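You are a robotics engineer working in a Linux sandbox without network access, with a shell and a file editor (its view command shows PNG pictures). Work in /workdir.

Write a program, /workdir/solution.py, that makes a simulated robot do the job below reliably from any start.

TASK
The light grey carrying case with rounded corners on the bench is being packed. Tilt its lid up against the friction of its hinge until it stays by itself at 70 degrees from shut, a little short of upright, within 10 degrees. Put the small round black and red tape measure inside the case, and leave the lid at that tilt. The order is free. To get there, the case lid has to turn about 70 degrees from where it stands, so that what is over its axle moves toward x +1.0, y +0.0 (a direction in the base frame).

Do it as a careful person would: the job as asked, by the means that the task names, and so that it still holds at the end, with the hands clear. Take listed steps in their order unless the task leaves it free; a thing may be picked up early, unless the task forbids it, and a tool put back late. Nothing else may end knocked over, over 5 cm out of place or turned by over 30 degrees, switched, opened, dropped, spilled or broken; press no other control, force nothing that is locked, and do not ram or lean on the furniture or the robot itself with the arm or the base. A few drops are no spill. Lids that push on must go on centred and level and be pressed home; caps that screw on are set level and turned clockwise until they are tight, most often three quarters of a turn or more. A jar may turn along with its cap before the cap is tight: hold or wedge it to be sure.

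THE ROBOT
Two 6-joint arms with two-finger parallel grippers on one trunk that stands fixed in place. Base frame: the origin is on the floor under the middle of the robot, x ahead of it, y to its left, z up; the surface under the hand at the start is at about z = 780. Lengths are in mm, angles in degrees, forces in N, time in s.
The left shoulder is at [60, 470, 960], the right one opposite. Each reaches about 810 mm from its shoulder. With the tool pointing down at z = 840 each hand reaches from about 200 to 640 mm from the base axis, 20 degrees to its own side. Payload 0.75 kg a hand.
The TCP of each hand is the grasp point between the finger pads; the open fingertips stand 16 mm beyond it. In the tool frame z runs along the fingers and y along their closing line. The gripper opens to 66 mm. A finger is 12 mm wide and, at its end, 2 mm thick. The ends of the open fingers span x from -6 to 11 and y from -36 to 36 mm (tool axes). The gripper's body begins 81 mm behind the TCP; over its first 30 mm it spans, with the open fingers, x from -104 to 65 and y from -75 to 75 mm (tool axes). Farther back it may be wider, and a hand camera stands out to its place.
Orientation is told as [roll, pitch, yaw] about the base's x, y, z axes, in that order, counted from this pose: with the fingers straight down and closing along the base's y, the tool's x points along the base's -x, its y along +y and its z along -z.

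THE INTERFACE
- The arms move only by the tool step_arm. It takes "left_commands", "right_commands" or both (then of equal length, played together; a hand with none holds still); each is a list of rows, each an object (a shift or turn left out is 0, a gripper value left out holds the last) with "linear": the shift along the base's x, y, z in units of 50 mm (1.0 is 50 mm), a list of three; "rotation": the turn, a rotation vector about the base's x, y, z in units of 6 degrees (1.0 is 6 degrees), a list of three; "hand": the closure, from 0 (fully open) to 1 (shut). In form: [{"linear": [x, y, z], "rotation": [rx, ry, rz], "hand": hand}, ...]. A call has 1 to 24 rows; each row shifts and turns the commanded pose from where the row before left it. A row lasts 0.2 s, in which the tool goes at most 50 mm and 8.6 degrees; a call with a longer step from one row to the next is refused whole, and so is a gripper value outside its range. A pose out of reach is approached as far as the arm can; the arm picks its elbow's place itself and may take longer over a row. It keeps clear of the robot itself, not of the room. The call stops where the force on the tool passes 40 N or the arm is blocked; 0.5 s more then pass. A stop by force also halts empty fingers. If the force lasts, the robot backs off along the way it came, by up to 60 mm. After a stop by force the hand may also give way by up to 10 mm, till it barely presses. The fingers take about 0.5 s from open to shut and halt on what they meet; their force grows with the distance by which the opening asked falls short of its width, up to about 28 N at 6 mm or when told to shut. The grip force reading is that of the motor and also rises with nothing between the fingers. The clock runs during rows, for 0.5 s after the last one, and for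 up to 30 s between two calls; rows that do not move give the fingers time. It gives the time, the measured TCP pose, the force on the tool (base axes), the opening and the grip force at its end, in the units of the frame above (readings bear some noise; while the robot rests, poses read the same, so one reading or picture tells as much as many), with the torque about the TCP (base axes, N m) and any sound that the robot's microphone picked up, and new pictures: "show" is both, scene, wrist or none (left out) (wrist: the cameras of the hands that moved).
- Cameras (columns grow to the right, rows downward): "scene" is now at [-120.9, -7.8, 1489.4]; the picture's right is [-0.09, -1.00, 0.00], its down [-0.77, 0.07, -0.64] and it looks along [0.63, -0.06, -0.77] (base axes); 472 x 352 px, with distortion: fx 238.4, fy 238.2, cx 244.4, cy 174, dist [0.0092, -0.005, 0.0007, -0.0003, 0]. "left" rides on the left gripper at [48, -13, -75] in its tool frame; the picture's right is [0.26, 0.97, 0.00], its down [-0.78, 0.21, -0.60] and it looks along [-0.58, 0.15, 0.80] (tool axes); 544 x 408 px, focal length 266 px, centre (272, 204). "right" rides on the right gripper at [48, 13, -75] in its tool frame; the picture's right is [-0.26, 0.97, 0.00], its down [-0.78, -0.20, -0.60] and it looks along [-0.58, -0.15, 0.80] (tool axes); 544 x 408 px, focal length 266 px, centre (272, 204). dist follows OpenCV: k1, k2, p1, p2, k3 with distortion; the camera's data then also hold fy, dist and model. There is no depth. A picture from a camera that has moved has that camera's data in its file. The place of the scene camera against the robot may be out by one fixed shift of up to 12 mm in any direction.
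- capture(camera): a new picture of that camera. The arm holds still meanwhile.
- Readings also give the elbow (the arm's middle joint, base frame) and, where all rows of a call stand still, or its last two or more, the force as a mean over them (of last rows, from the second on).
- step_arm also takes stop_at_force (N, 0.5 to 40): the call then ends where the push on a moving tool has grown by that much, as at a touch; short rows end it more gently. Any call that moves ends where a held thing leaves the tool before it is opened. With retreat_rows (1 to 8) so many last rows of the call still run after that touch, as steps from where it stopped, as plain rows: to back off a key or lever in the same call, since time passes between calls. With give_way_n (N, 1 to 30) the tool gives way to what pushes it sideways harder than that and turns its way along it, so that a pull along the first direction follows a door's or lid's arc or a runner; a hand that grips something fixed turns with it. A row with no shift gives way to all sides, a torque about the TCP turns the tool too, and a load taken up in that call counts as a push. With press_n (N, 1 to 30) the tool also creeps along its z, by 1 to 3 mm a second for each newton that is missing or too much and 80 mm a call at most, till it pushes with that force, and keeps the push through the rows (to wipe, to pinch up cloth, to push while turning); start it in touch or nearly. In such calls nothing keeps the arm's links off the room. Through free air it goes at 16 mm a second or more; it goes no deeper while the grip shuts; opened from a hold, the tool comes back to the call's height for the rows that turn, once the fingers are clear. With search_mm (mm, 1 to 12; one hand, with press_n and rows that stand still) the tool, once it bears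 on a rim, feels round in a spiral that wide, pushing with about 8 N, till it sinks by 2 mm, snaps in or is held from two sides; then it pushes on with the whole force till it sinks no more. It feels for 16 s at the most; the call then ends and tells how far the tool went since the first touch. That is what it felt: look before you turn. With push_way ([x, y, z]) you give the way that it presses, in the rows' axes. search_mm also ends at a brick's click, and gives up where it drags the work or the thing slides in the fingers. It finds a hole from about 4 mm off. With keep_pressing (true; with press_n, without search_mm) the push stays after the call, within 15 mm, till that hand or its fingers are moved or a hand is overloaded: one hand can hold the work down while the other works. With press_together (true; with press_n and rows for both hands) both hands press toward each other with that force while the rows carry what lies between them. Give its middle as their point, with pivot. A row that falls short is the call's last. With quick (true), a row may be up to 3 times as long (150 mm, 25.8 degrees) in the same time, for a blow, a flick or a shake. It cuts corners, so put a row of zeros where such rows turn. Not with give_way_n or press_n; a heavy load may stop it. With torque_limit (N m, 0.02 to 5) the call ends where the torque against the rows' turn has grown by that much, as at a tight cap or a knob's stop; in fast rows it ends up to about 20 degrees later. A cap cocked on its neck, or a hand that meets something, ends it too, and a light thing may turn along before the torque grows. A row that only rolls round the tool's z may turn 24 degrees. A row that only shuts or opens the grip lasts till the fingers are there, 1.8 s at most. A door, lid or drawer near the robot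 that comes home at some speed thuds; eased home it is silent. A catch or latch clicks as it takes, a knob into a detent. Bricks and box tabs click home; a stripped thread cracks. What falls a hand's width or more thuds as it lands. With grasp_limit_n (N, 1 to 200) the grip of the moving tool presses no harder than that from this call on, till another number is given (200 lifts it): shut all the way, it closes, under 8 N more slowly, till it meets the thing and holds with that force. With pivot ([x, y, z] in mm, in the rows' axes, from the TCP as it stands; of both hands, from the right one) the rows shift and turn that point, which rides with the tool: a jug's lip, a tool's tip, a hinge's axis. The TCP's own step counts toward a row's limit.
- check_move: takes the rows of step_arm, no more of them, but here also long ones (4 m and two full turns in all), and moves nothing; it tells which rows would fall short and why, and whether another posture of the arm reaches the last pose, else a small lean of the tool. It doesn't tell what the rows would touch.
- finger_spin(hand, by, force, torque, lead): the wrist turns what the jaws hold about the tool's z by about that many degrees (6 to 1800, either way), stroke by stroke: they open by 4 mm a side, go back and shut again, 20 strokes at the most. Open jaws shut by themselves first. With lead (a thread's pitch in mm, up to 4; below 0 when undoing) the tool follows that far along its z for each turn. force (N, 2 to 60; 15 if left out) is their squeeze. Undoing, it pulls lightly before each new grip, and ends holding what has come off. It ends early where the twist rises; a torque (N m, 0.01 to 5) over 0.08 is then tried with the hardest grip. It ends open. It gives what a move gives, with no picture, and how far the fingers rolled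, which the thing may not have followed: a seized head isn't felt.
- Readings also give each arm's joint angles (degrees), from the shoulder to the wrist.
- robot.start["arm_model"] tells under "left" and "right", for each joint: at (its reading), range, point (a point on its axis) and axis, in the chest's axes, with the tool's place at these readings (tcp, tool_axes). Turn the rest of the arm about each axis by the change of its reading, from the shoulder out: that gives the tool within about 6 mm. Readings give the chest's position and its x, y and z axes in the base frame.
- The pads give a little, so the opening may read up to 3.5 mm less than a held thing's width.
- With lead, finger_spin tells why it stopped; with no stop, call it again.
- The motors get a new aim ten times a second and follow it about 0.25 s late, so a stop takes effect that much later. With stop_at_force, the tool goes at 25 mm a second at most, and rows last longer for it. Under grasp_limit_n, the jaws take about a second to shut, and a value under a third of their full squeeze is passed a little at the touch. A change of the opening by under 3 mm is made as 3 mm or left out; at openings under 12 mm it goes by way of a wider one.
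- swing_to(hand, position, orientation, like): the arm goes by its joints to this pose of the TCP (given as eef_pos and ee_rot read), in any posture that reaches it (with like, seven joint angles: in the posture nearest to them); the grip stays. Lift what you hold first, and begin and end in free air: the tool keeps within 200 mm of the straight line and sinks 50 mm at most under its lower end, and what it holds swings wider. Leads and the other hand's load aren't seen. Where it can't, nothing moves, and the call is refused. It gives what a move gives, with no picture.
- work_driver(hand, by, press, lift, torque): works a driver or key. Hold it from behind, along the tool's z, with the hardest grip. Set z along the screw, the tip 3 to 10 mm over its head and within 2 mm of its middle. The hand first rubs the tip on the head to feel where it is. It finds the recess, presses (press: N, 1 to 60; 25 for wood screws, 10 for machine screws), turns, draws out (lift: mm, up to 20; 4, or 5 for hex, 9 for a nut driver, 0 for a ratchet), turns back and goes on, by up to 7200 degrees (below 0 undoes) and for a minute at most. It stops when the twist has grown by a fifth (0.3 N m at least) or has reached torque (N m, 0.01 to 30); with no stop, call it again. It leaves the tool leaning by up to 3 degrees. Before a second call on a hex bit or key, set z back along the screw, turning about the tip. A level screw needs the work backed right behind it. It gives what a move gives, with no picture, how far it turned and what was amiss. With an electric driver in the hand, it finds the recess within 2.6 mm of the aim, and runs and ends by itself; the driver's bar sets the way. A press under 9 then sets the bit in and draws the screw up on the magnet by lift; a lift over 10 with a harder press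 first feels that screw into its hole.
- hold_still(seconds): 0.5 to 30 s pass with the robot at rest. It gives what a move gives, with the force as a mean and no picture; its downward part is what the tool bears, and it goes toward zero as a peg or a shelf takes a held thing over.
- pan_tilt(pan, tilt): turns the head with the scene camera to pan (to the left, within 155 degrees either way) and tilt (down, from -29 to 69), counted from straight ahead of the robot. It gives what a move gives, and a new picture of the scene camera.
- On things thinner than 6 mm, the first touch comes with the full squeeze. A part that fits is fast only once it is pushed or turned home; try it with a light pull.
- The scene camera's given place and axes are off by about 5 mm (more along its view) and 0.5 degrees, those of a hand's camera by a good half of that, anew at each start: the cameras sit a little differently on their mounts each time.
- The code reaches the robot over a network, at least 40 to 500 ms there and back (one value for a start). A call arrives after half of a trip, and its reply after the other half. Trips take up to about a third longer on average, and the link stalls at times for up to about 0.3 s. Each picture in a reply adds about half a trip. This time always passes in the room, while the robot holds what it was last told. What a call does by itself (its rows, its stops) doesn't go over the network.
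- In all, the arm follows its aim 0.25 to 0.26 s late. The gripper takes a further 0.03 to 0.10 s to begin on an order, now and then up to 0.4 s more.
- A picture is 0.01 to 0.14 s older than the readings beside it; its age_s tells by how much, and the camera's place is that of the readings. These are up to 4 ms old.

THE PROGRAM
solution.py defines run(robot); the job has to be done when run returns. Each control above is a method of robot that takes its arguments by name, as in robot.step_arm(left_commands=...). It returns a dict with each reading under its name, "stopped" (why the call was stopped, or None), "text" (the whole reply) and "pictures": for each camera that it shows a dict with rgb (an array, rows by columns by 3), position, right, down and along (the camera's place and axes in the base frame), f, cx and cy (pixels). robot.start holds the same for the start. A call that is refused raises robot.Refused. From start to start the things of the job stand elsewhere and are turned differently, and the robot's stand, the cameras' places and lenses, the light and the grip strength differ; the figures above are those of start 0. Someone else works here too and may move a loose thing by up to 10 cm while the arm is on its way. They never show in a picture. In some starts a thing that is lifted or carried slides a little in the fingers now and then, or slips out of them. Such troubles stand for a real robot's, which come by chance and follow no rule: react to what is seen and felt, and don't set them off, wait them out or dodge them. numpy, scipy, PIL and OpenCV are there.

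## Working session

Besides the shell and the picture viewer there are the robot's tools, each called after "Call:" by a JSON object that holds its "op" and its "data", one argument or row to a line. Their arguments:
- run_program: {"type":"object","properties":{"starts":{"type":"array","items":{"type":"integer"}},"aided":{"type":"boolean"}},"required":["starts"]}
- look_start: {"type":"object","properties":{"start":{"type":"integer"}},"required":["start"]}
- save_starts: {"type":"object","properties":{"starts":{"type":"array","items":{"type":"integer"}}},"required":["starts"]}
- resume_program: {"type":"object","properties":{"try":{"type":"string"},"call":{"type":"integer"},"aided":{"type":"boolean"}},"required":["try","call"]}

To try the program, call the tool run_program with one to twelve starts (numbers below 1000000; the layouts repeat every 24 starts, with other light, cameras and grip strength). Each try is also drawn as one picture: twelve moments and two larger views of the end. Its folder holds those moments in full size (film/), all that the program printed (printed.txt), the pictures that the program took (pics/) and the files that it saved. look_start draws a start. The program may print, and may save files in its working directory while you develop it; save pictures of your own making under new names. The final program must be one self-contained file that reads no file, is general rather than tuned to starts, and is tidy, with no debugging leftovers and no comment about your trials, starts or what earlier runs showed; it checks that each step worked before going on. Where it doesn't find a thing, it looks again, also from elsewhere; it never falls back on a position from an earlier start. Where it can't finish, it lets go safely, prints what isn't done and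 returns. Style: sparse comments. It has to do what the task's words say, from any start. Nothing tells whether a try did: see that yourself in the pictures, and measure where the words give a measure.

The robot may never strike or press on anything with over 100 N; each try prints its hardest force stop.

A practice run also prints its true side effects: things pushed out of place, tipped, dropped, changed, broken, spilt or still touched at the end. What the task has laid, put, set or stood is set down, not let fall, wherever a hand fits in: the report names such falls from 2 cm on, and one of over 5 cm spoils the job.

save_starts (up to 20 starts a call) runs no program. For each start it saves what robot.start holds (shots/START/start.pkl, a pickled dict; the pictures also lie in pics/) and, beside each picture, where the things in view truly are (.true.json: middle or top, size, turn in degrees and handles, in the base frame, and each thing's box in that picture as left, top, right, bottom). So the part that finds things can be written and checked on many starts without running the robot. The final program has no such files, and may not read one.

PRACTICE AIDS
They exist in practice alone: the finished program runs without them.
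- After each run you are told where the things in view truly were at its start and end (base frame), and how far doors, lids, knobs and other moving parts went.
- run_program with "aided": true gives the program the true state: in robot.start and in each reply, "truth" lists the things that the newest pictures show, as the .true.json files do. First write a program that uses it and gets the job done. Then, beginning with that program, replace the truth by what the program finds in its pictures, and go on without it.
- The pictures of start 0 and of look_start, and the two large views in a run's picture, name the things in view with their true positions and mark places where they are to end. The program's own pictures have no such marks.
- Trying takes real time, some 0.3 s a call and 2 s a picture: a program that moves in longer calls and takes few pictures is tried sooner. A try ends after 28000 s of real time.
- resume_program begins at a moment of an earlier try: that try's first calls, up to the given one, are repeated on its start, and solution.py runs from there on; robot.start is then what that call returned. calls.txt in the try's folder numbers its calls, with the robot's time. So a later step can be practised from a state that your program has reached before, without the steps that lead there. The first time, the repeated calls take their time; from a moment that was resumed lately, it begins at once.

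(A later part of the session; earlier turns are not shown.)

View /workdir/dev/m0.png

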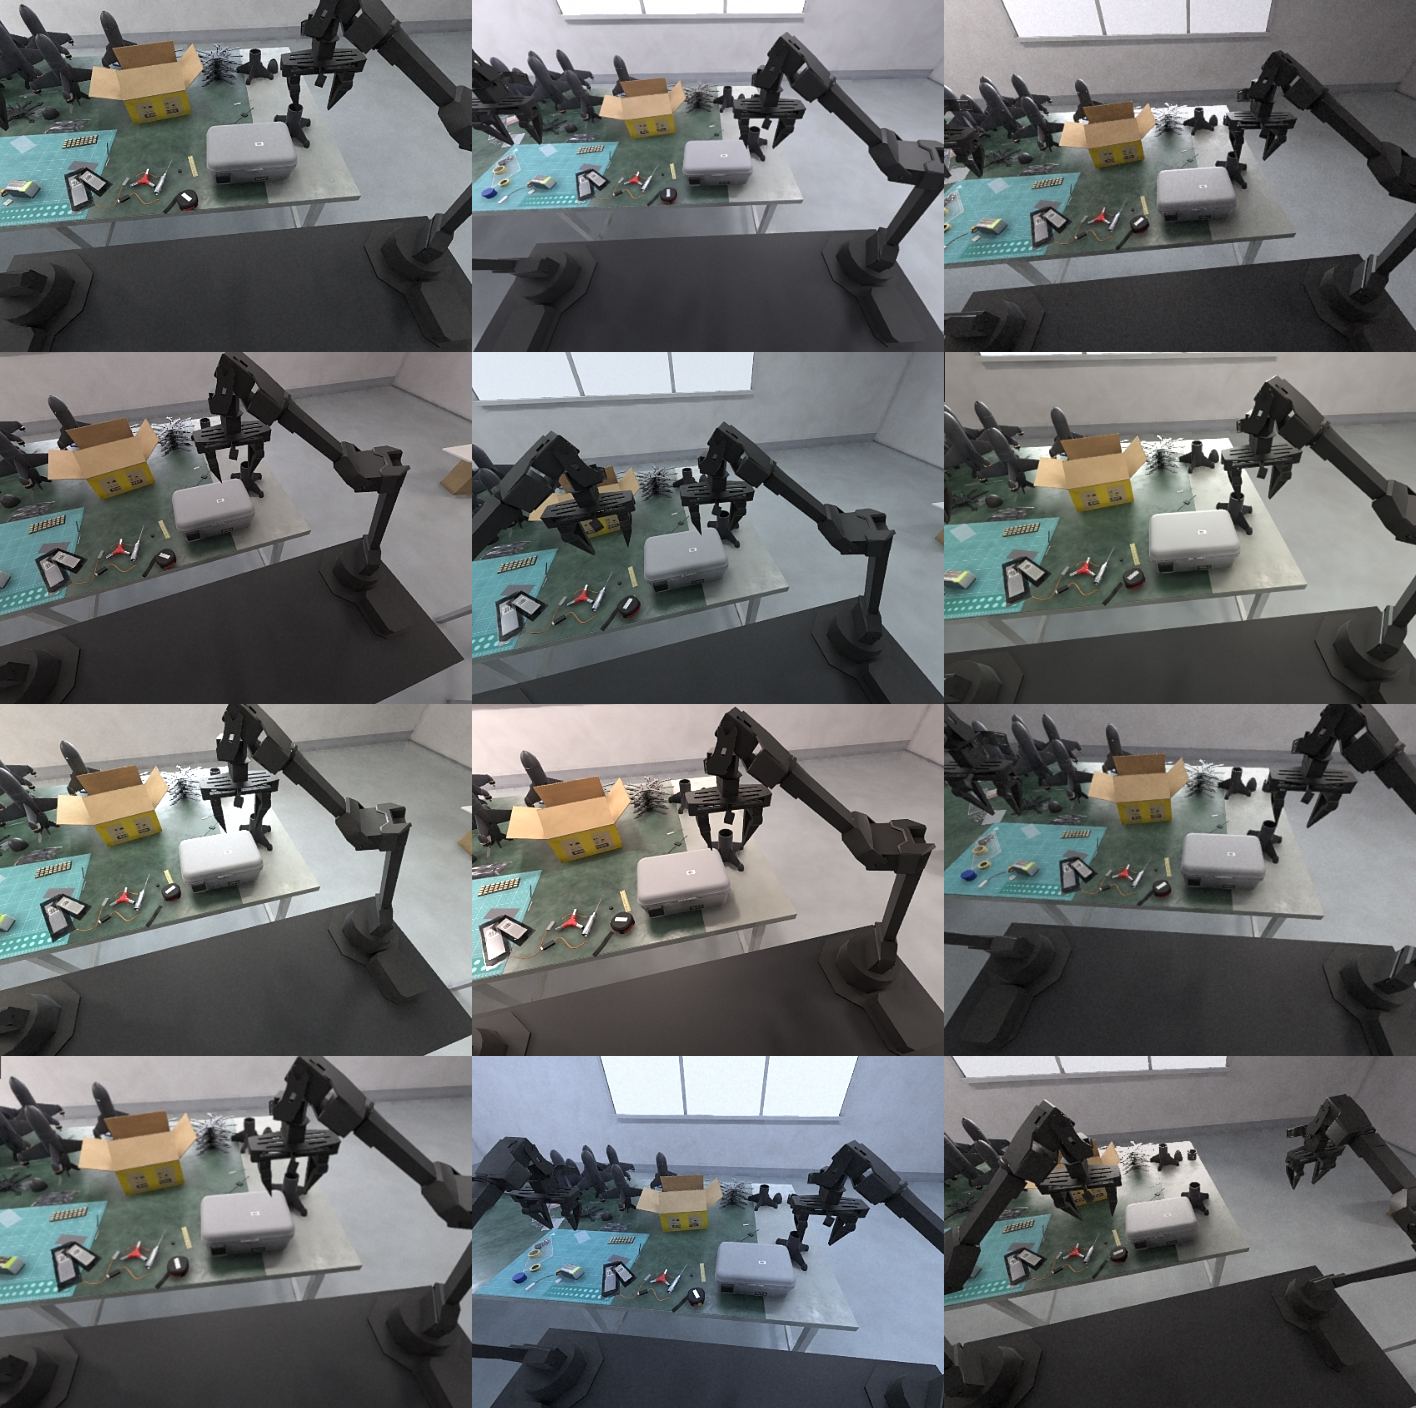

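View /workdir/dev/m1.png

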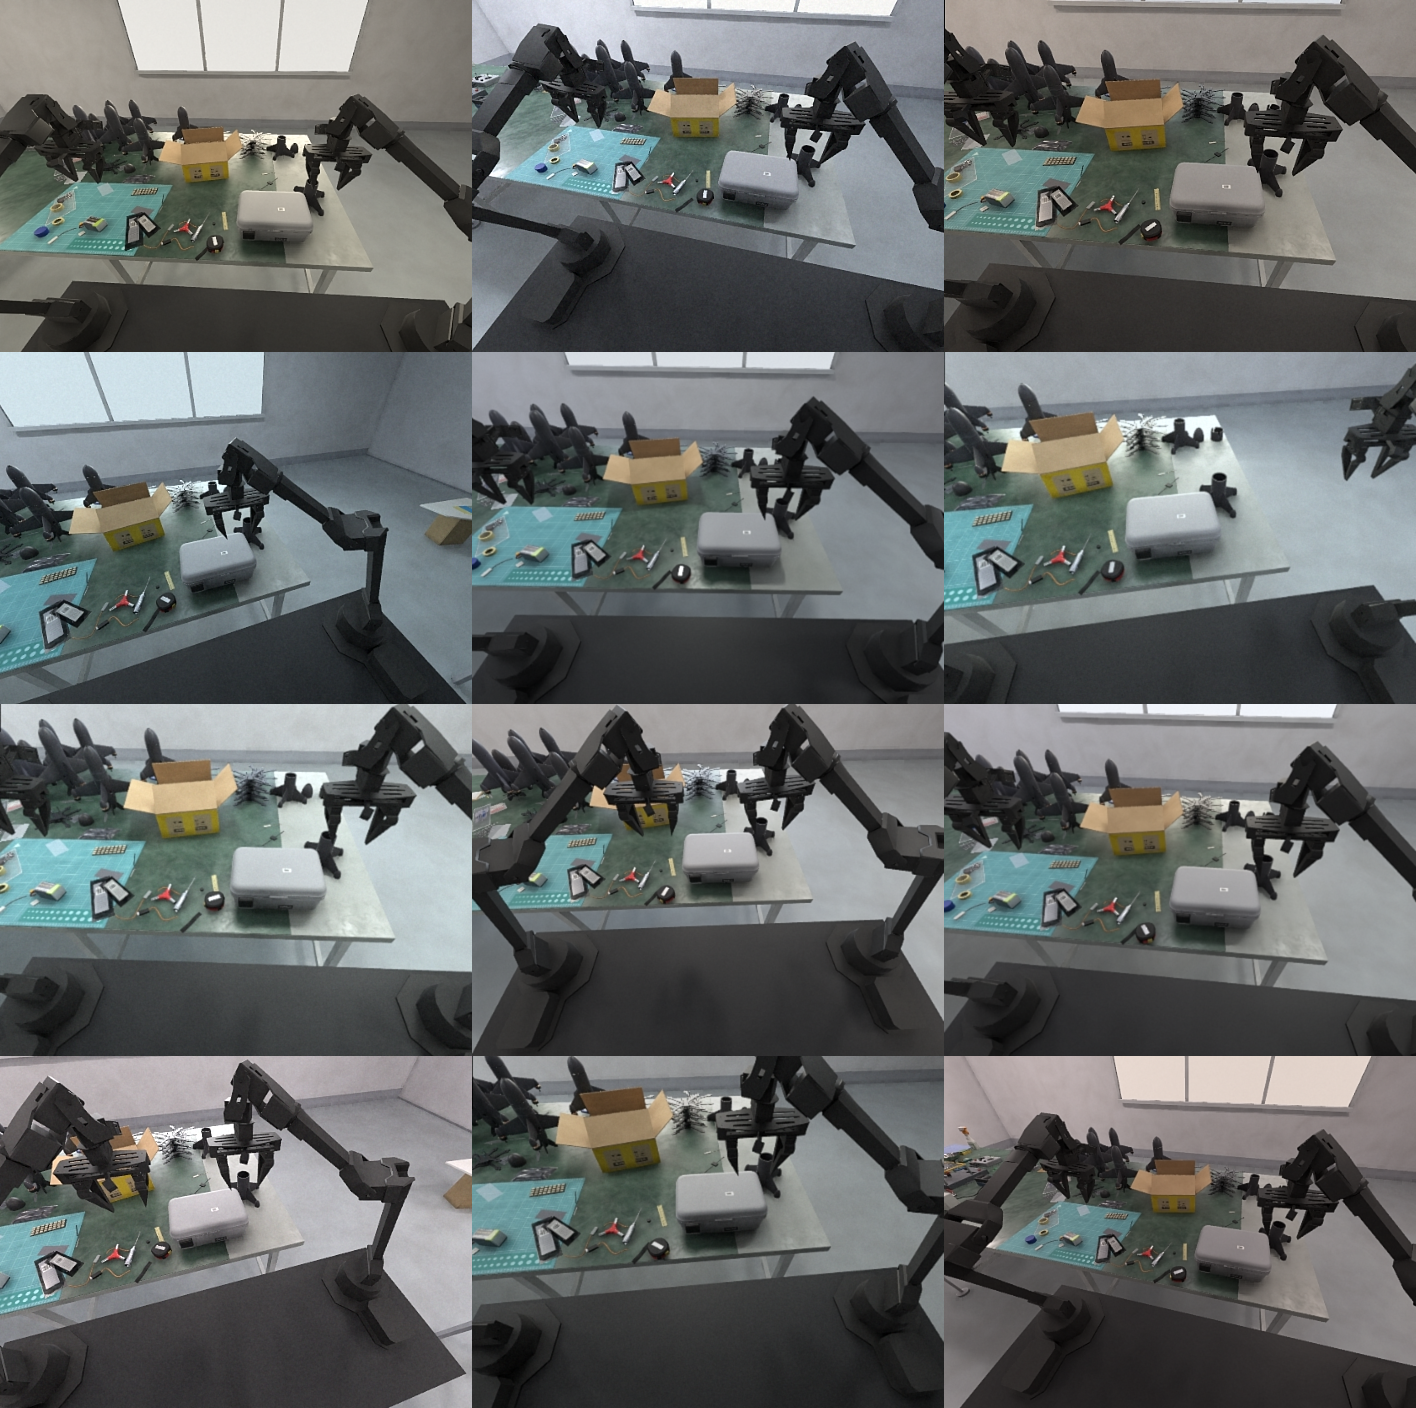

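```bash
cd /workdir; cat > dev/kin.py <<'E'
import numpy as np,pickle
from scipy.spatial.transform import Rotation as Rot
R0=np.diag([-1.,1,-1])
def rpy(r): return Rot.from_euler('xyz',r,degrees=True).as_matrix()@R0
def torpy(R): return Rot.from_matrix(R@R0.T).as_euler('xyz',degrees=True)
d=pickle.load(open('/workdir/shots/0/start.pkl','rb'))
M=d['arm_model']
def fk(side,q,full=False):
    m=M[side];R=np.eye(3);t=np.zeros(3);pts=[]
    for i in range(7):
        a=np.array(m['axis'][i]);p=np.array(m['point'][i])
        pts.append(R@p+t+[0,0,960])
        if np.linalg.norm(a)<.5: continue
        Ri=Rot.from_rotvec(a/np.linalg.norm(a)*np.radians(q[i]-m['at'][i])).as_matrix()
        t=t+R@(p-Ri@p);R=R@Ri
    P=R@np.array(m['tcp'])+t+[0,0,960];T=R@np.array(m['tool_axes']).T
    return (P,T,pts) if full else (P,T)
from scipy.optimize import least_squares
def ik(side,p,R,q0=None):
    m=M[side];idx=[0,1,3,4,5,6]
    q0=np.array(m['at'] if q0 is None else q0,float)
    lo=np.array(m['range'])[idx,0];hi=np.array(m['range'])[idx,1]
    def f(x):
        q=q0.copy();q[idx]=x;P,T=fk(side,q)
        return np.r_[P-p,200*Rot.from_matrix(T@R.T).as_rotvec()]
    s=least_squares(f,np.clip(q0[idx],lo+.1,hi-.1),bounds=(lo,hi))
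    q=q0.copy();q[idx]=s.x
    return q,np.linalg.norm(s.fun)
E
cat > dev/t1.py <<'E'
import sys;sys.path.insert(0,'dev')
from kin import *
np.set_printoptions(precision=1,suppress=True,linewidth=200)
print(torpy(np.array(M['right']['tool_axes']).T), d['right_ee_rot'])
for side in ['left','right']:
  for p,r in [([380,-90,875],[0,0,0]),([380,-90,875],[0,-45,0]),([380,-90,875],[0,-90,0]),([330,-90,930],[0,-45,0]),([530,-90,1080],[0,0,0]),([530,-90,1080],[0,-45,0]),([530,-90,1080],[0,-90,0]),([340,140,795],[0,0,0]),([480,-20,810],[0,0,0]),([450,-20,810],[0,-20,0])]:
    q,e=ik(side,np.array(p,float),rpy(r));print(side,p,r,q,round(e,1),rpy(r)[:,2])
E
python3 dev/t1.py
python3 - <<'E'
import cv2,numpy as np
a=[cv2.imread(f'/workdir/shots/{s}/pics/000_{c}.png') for s,c in [(4,'left'),(19,'left'),(21,'left'),(11,'left'),(4,'right'),(1,'right')]]
cv2.imwrite('/workdir/dev/v.png',np.vstack([np.hstack([x[::-1,::-1] for x in a[:3]]),np.hstack([x[::-1,::-1] for x in a[3:]])]))
E
```

```text
[-0.5  0.5 -0. ] [-0.5, 0.5, -0.1]
left [380, -90, 875] [0, 0, 0] [60.2 68.4  0.  11.2  0.  93.3 60.2] 35.0 [ 0.  0. -1.]
left [380, -90, 875] [0, -45, 0] [ 72.3  60.5   0.   37.  -45.   72.2  82.7] 0.0 [ 0.7  0.  -0.7]
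left [380, -90, 875] [0, -90, 0] [ 77.9  70.    0.   45.9  84.7 -79.  -63.6] 0.6 [ 1.  0. -0.]
left [330, -90, 930] [0, -45, 0] [ 77.   53.    0.   41.2 -44.8  77.9  83.7] 0.0 [ 0.7  0.  -0.7]
left [530, -90, 1080] [0, 0, 0] [50.  53.8  0.  11.2  0.  87.1 50. ] 137.8 [ 0.  0. -1.]
left [530, -90, 1080] [0, -45, 0] [ 59.1  57.4   0.   11.2 -37.5  72.1  53.3] 67.3 [ 0.7  0.  -0.7]
left [530, -90, 1080] [0, -90, 0] [ 63.7  67.9   0.   11.2 -84.6  60.3  77.8] 20.6 [ 1.  0. -0.]
left [340, 140, 795] [0, 0, 0] [49.7 30.5  0.  99.7  0.  49.9 49.6] 0.0 [ 0.  0. -1.]
left [480, -20, 810] [0, 0, 0] [49.4 70.   0.  19.7  0.  84.2 49.4] 30.6 [ 0.  0. -1.]
left [450, -20, 810] [0, -20, 0] [ 56.7  61.1   0.   39.6 -17.8  69.1  61.6] 0.0 [ 0.3  0.  -0.9]
right [380, -90, 875] [0, 0, 0] [49.9 33.4  0.  76.6  0.  70.  49.8] 0.0 [ 0.  0. -1.]
right [380, -90, 875] [0, -45, 0] [ 64.8  26.1   0.  102.5 -60.2  47.4 106.1] 0.0 [ 0.7  0.  -0.7]
right [380, -90, 875] [0, -90, 0] [  72.4   43.7    0.   106.7 -105.3   81.4  151.5] 0.0 [ 1.  0. -0.]
right [330, -90, 930] [0, -45, 0] [ 71.3  17.3   0.  104.4 -54.2  55.6 102.4] 0.0 [ 0.7  0.  -0.7]
right [530, -90, 1080] [0, 0, 0] [ 38.9  49.6   0.   11.2   0.  107.9  38.9] 57.4 [ 0.  0. -1.]
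right [530, -90, 1080] [0, -45, 0] [ 49.1  30.7   0.   52.8 -35.3  67.7  54.3] 0.0 [ 0.7  0.  -0.7]
right [530, -90, 1080] [0, -90, 0] [  54.6   27.4    0.    85.9 -105.7   57.8  117.8] 0.0 [ 1.  0. -0.]
right [340, 140, 795] [0, 0, 0] [65.3 70.   0.  22.5  0.  77.6 65.3] 49.2 [ 0.  0. -1.]
right [480, -20, 810] [0, 0, 0] [47.  70.   0.  19.5  0.  88.7 46.9] 9.5 [ 0.  0. -1.]
right [450, -20, 810] [0, -20, 0] [ 54.4  51.4   0.   58.7 -18.8  59.4  62.5] 0.0 [ 0.3  0.  -0.9]
```

View /workdir/dev/v.png

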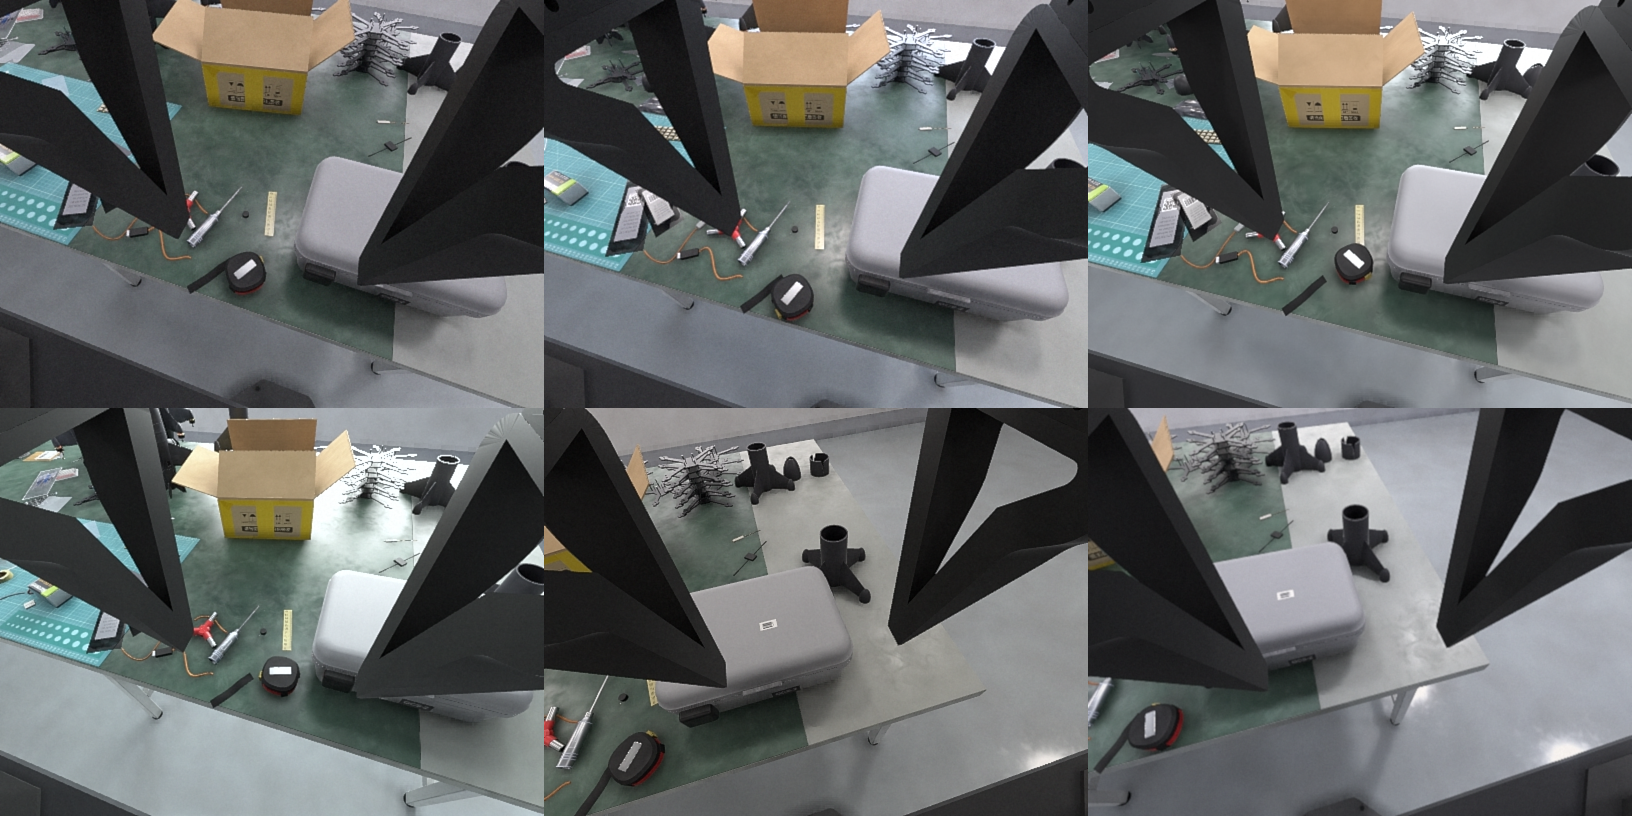

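```bash
cd /workdir; cat > dev/base.py <<'E'
import numpy as np, cv2, pickle
from scipy.spatial.transform import Rotation as Rot
np.set_printoptions(precision=1,suppress=True,linewidth=200)
R0=np.diag([-1.,1,-1])
def rpy(r): return Rot.from_euler('xyz',r,degrees=True).as_matrix()@R0
def torpy(R): return Rot.from_matrix(R@R0.T).as_euler('xyz',degrees=True)
LOG=[]
class Bot:
    def __init__(s,robot):
        s.r=robot; s.last=robot.start; LOG.append(('start',robot.start))
    def pose(s,side): return np.array(s.last[side+'_eef_pos']),rpy(s.last[side+'_ee_rot'])
    def note(s,side,tag=''):
        L=s.last
        print(tag,'t',L['time'],side,L[side+'_eef_pos'],L[side+'_ee_rot'],'F',L[side+'_contact_force'],'w',L[side+'_width'],L[side+'_grip_force'],'q',L[side+'_joint angles'],L['stopped'])
    def step(s,side,rows,tag='',**kw):
        s.last=s.r.step_arm(**{side+'_commands':rows},**kw); LOG.append((tag,s.last)); s.note(side,tag); return s.last
    def move(s,side,p,R=None,v=30,w=7,hand=None,tag='',**kw):
        p0,Ra=s.pose(side); R=Ra if R is None else R
        dp=np.array(p,float)-p0; dr=Rot.from_matrix(R@Ra.T).as_rotvec(degrees=True)
        n=int(np.ceil(max(np.linalg.norm(dp)/v,np.linalg.norm(dr)/w,1)))
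        row={'linear':list(dp/n/50),'rotation':list(dr/n/6)}
        if hand is not None: row['hand']=hand
        print('-> goal',np.array(p,float),torpy(R))
        while n>0:
            k=min(n,24); n-=k
            s.step(side,[row]*k,tag,**kw)
        return s.last
    def cap(s,c,tag=''):
        r=s.r.capture(camera=c); LOG.append((tag,r)); return r
def dump():
    pickle.dump(LOG,open('log.pkl','wb'))
E
cat > dev/e1.py <<'E'
def run(robot):
    b=Bot(robot)
    try:
        b.move('right',[330,-90,1000],rpy([0,0,0]))
        print(b.last['text'])
        r=b.cap('right'); print(r.keys())
        b.step('right',[{'linear':[0,0,0]}]*2)
        b.step('right',[{'linear':[0,0,0]}]*2)
        b.move('right',[330,-90,900],rpy([0,0,0]));b.cap('right')
        b.move('right',[335,-90,880],rpy([0,-30,0]));b.cap('right')
        b.move('right',[335,-90,875],rpy([0,-45,0]));b.cap('right')
        b.move('right',[340,-90,900],rpy([0,-30,60]));b.cap('right')
        b.move('left',[337,144,900],rpy([0,0,0]));b.cap('left')
        b.move('left',[337,144,850],rpy([0,0,0]));b.cap('left')
        b.move('left',[337,144,850],rpy([0,0,-90]));b.cap('left')
        b.move('left',[337,144,850],rpy([0,0,-180]));b.cap('left')
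        b.move('left',[337,144,950],rpy([0,0,-90]));b.cap('left')
        b.cap('scene')
    finally: dump()
E
cat dev/base.py dev/e1.py > solution.py
```

```text
(no output)
```

Call:
{"op": "run_program", "data": {
  "starts": [0],
  "aided": true
}}

```text
start 0: the program ran to its end; ended at 34 s after 23 calls; force stops 0; side effects: none; picture: runs/003_start0/film.png
truly, at the start (base frame, mm): case lid middle [492.0, -90.0, 894.0], turned to -0.0 degrees (shut 0.0, open 105.0); tape measure middle [337.0, 144.0, 795.0], turned -155.0 degrees; regulator lead middle [370.0, 407.0, 782.0]; receiver module middle [371.0, 368.0, 784.0], turned 120.0 degrees; antistatic bag middle [431.0, 540.0, 786.0], turned 180.0 degrees; antistatic bag middle [460.0, 497.0, 788.0], turned 180.0 degrees; grey carrying case middle [483.0, -90.0, 824.0], turned 0.0 degrees; voltage regulator middle [447.0, 376.0, 784.0], turned 160.0 degrees; receiver lead middle [365.0, 302.0, 782.0]
truly, at the end (base frame, mm): case lid middle [492.0, -90.0, 894.0], turned to -0.0 degrees (shut 0.0, open 105.0); tape measure middle [337.0, 144.0, 795.0], turned -155.0 degrees; battery strap middle [338.0, 196.0, 781.0], its own corners [[381.0, 177.0, 781.0], [306.0, 229.0, 781.0], [296.0, 217.0, 779.0], [371.0, 165.0, 781.0]], 100% lying open; grey carrying case middle [483.0, -90.0, 824.0], turned 0.0 degrees; silver hex driver middle [462.0, 234.0, 790.0], turned -14.0 degrees; rubber bung middle [479.0, 182.0, 784.0], turned 180.0 degrees; receiver lead middle [365.0, 302.0, 782.0]; short ruler middle [504.0, 134.0, 781.0], turned -166.0 degrees; three-way socket wrench middle [439.0, 316.0, 788.0], turned 112.0 degrees; servo lead middle [473.0, 303.0, 782.0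]; receiver module middle [371.0, 368.0, 784.0], turned 120.0 degrees; voltage regulator middle [447.0, 376.0, 784.0], turned 160.0 degrees; regulator lead middle [370.0, 407.0, 782.0]; fuselage shell middle [655.0, -292.0, 848.0], turned -152.0 degrees; antistatic bag middle [460.0, 497.0, 788.0], turned 180.0 degrees; antistatic bag middle [431.0, 540.0, 786.0], turned 180.0 degrees
truly, parts that move: case lid turns from 0 (shut) to 105 (open) degrees: -0 at the start, -0 to -0 on the way, -0 at the end
h: 65.9
left_grip_force: 0.1
left_joint angles: [-0.1, -17.5, 0.0, 84.0, 0.0, 113.8, -0.2]
left_elbow: [27.1, 470.0, 1264.0]
right_eef_pos: [327.5, -92.8, 1004.2]
right_ee_rot: [0.4, -0.3, -0.2]
right_contact_force: [3.9, 3.3, 6.5]
right_wrist_torque: [-0.14, 0.24, 0.05]
right_width: 65.9
right_grip_force: 0.0
right_joint angles: [54.7, 20.6, 0.0, 72.5, 0.0, 86.5, 54.8]
right_elbow: [153.0, -338.9, 1219.8]
right joints allow a turn about the tool's z of: [120.0, -230.0]
chest position: [-0.1, -0.2, 960.0]
chest axes: [[1.0, 0.0, 0.0], [0.0, 1.0, 0.0], [0.0, 0.0, 1.0]]
head pan, tilt: [-5.2, 50.5]
dict_keys(['stopped', 'text', 'taken', 'truth', 'pictures'])
 t 4.2 right [327.3, -92.4, 1002.6] [0.3, -0.3, -0.2] F [0.5, -0.3, 4.2] w 65.9 0.0 q [54.7, 20.7, 0.0, 72.6, 0.0, 86.3, 54.9] None
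 t 5.4 right [327.2, -92.4, 1002.3] [0.3, -0.2, -0.2] F [0.0, 0.1, 4.2] w 65.9 0.0 q [54.7, 20.7, 0.0, 72.6, 0.0, 86.3, 54.9] None
-> goal [330. -90. 900.] [0. 0. 0.]
 t 7.0 right [328.9, -90.7, 905.5] [0.2, -0.2, 0.4] F [2.1, 3.9, 6.1] w 65.9 0.1 q [54.7, 25.2, 0.0, 84.4, 0.0, 70.2, 54.3] None
-> goal [335. -90. 880.] [  0. -30.   0.]
 t 9.4 right [336.1, -92.5, 863.8] [-1.6, -28.8, 0.3] F [6.6, 13.5, -1.6] w 65.9 0.1 q [64.8, 24.0, 0.0, 100.8, -35.8, 49.6, 87.2] None
-> goal [335. -90. 875.] [  0. -45.   0.]
 t 11.3 right [336.3, -89.4, 873.3] [0.0, -45.2, 0.7] F [5.7, 12.8, -4.7] w 65.9 0.1 q [70.4, 23.7, 0.0, 107.2, -60.7, 49.6, 111.4] None
-> goal [340. -90. 900.] [  0. -30.  60.]
 t 14.4 right [335.0, -93.5, 896.0] [1.5, -28.9, 59.2] F [-3.3, -2.8, -7.3] w 65.9 0.0 q [51.7, 12.5, 0.0, 111.8, 11.0, 27.7, -16.4] None
-> goal [337. 144. 900.] [0. 0. 0.]
 t 18.8 left [330.9, 148.3, 897.6] [0.9, 0.5, 0.0] F [-8.6, 10.7, 0.9] w 65.9 0.1 q [50.0, 18.7, 0.0, 96.4, -0.2, 65.8, 50.0] None
-> goal [337. 144. 850.] [0. 0. 0.]
 t 20.6 left [340.1, 138.9, 853.1] [-0.4, -1.0, -0.1] F [1.0, -3.2, 5.2] w 65.9 0.1 q [50.0, 23.7, 0.0, 97.9, -0.5, 57.4, 50.1] None
-> goal [337. 144. 850.] [  0.   0. -90.]
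 t 24.6 left [337.7, 144.9, 849.1] [-0.8, 0.2, -89.4] F [-0.1, 0.2, 4.3] w 65.9 0.0 q [49.3, 24.1, 0.0, 98.4, 0.6, 58.3, -40.5] None
-> goal [337. 144. 850.] [   0.    0. -180.]
 t 28.5 left [336.0, 145.1, 848.4] [-0.5, -1.0, -179.9] F [-6.9, 8.7, -0.1] w 65.9 0.0 q [49.5, 24.1, 0.0, 98.4, 0.4, 58.4, -130.7] None
-> goal [337. 144. 950.] [  0.   0. -90.]
 t 32.5 left [337.6, 144.7, 933.7] [-1.1, 2.8, -91.0] F [1.1, -0.5, -7.5] w 65.9 0.1 q [50.0, 18.6, 0.0, 89.3, -1.1, 75.0, -40.6] None
```

```bash
cd /workdir; ls runs/003_start0 runs/003_start0/*/; cat runs/003_start0/calls.txt | cut -c1-200; head -30 runs/003_start0/printed.txt
```

```text
runs/003_start0:
calls.txt
film
film.png
log.pkl
pics
printed.txt
solution.py

runs/003_start0/film/:
00_0s.png
01_5s.png
02_5s.png
03_11s.png
04_19s.png
05_19s.png
06_25s.png
07_25s.png
08_33s.png
09_33s.png
10_33s.png
11_34s.png

runs/003_start0/pics/:
000_left.json
000_left.png
000_right.json
000_right.png
000_scene.json
000_scene.png
002_right.json
002_right.png
007_right.json
007_right.png
009_right.json
009_right.png
012_right.json
012_right.png
014_right.json
014_right.png
017_left.json
017_left.png
019_left.json
019_left.png
022_left.json
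022_left.png
024_left.json
024_left.png
027_left.json
027_left.png
028_scene.json
028_scene.png
1 2.3 s step_arm
2 2.6 s capture
3 4.2 s step_arm
4 5.4 s step_arm
5 7.0 s step_arm
6 7.4 s capture
7 9.4 s step_arm
8 9.8 s capture
9 11.3 s step_arm
10 11.7 s capture
11 14.4 s step_arm
12 14.8 s capture
13 18.8 s step_arm
14 19.2 s capture
15 20.6 s step_arm
16 21.0 s capture
17 24.6 s step_arm
18 24.9 s capture
19 28.5 s step_arm
20 29.0 s capture
21 32.5 s step_arm
22 32.9 s capture
23 33.5 s capture
-> goal [ 330.  -90. 1000.] [0. 0. 0.]
 t 2.3 right [327.5, -92.8, 1004.2] [0.4, -0.3, -0.2] F [3.9, 3.3, 6.5] w 65.9 0.0 q [54.7, 20.6, 0.0, 72.5, 0.0, 86.5, 54.8] None
time: 2.3
left_eef_pos: [300.8, 470.4, 1183.9]
left_ee_rot: [0.0, 0.3, 0.0]
left_contact_force: [-1.2, -0.3, -3.8]
left_wrist_torque: [0.05, -0.25, 0.02]
left_width: 65.9
left_grip_force: 0.1
left_joint angles: [-0.1, -17.5, 0.0, 84.0, 0.0, 113.8, -0.2]
left_elbow: [27.1, 470.0, 1264.0]
right_eef_pos: [327.5, -92.8, 1004.2]
right_ee_rot: [0.4, -0.3, -0.2]
right_contact_force: [3.9, 3.3, 6.5]
right_wrist_torque: [-0.14, 0.24, 0.05]
right_width: 65.9
right_grip_force: 0.0
right_joint angles: [54.7, 20.6, 0.0, 72.5, 0.0, 86.5, 54.8]
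right_elbow: [153.0, -338.9, 1219.8]
right joints allow a turn about the tool's z of: [120.0, -230.0]
chest position: [-0.1, -0.2, 960.0]
chest axes: [[1.0, 0.0, 0.0], [0.0, 1.0, 0.0], [0.0, 0.0, 1.0]]
head pan, tilt: [-5.2, 50.5]
dict_keys(['stopped', 'text', 'taken', 'truth', 'pictures'])
 t 4.2 right [327.3, -92.4, 1002.6] [0.3, -0.3, -0.2] F [0.5, -0.3, 4.2] w 65.9 0.0 q [54.7, 20.7, 0.0, 72.6, 0.0, 86.3, 54.9] None
 t 5.4 right [327.2, -92.4, 1002.3] [0.3, -0.2, -0.2] F [0.0, 0.1, 4.2] w 65.9 0.0 q [54.7, 20.7, 0.0, 72.6, 0.0, 86.3, 54.9] None
-> goal [330. -90. 900.] [0. 0. 0.]
 t 7.0 right [328.9, -90.7, 905.5] [0.2, -0.2, 0.4] F [2.1, 3.9, 6.1] w 65.9 0.1 q [54.7, 25.2, 0.0, 84.4, 0.0, 70.2, 54.3] None
-> goal [335. -90. 880.] [  0. -30.   0.]
 t 9.4 right [336.1, -92.5, 863.8] [-1.6, -28.8, 0.3] F [6.6, 13.5, -1.6] w 65.9 0.1 q [64.8, 24.0, 0.0, 100.8, -35.8, 49.6, 87.2] None
```

View /workdir/runs/003_start0/film.png

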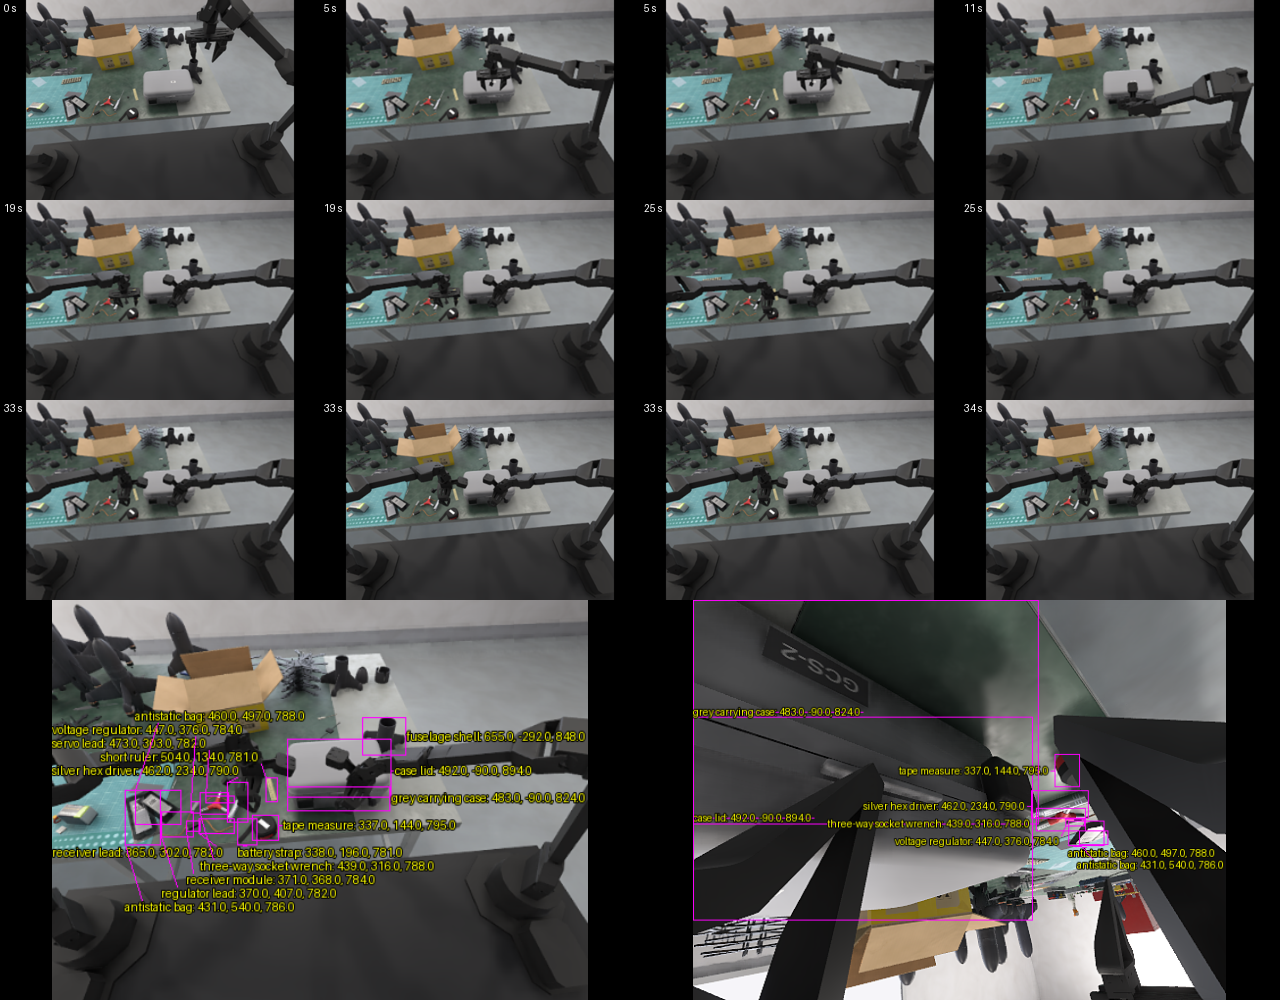

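```bash
cd /workdir; cat > dev/mont.py <<'E'
import cv2,numpy as np,sys
# usage: mont.py out cols scale gamma files...
out,cols,sc,g=sys.argv[1],int(sys.argv[2]),float(sys.argv[3]),float(sys.argv[4])
ims=[]
for f in sys.argv[5:]:
    im=cv2.imread(f)
    if 'left' in f or 'right' in f: im=im[::-1,::-1]
    im=(255*(im/255.)**g).astype(np.uint8)
    im=cv2.resize(im,(int(544*sc),int(408*sc)),interpolation=cv2.INTER_CUBIC)
    cv2.putText(im,f[-34:],(3,12),0,.4,(0,255,255),1)
    ims.append(im)
while len(ims)%cols: ims.append(np.zeros_like(ims[0]))
cv2.imwrite(out,np.vstack([np.hstack(ims[i:i+cols]) for i in range(0,len(ims),cols)]))
E
P=runs/003_start0/pics; python3 dev/mont.py dev/v.png 2 1.5 0.7 $P/002_right.png $P/007_right.png $P/009_right.png $P/012_right.png; python3 dev/mont.py dev/v2.png 2 1.5 0.7 $P/017_left.png $P/019_left.png $P/022_left.png $P/024_left.png
```

```text
(no output)
```

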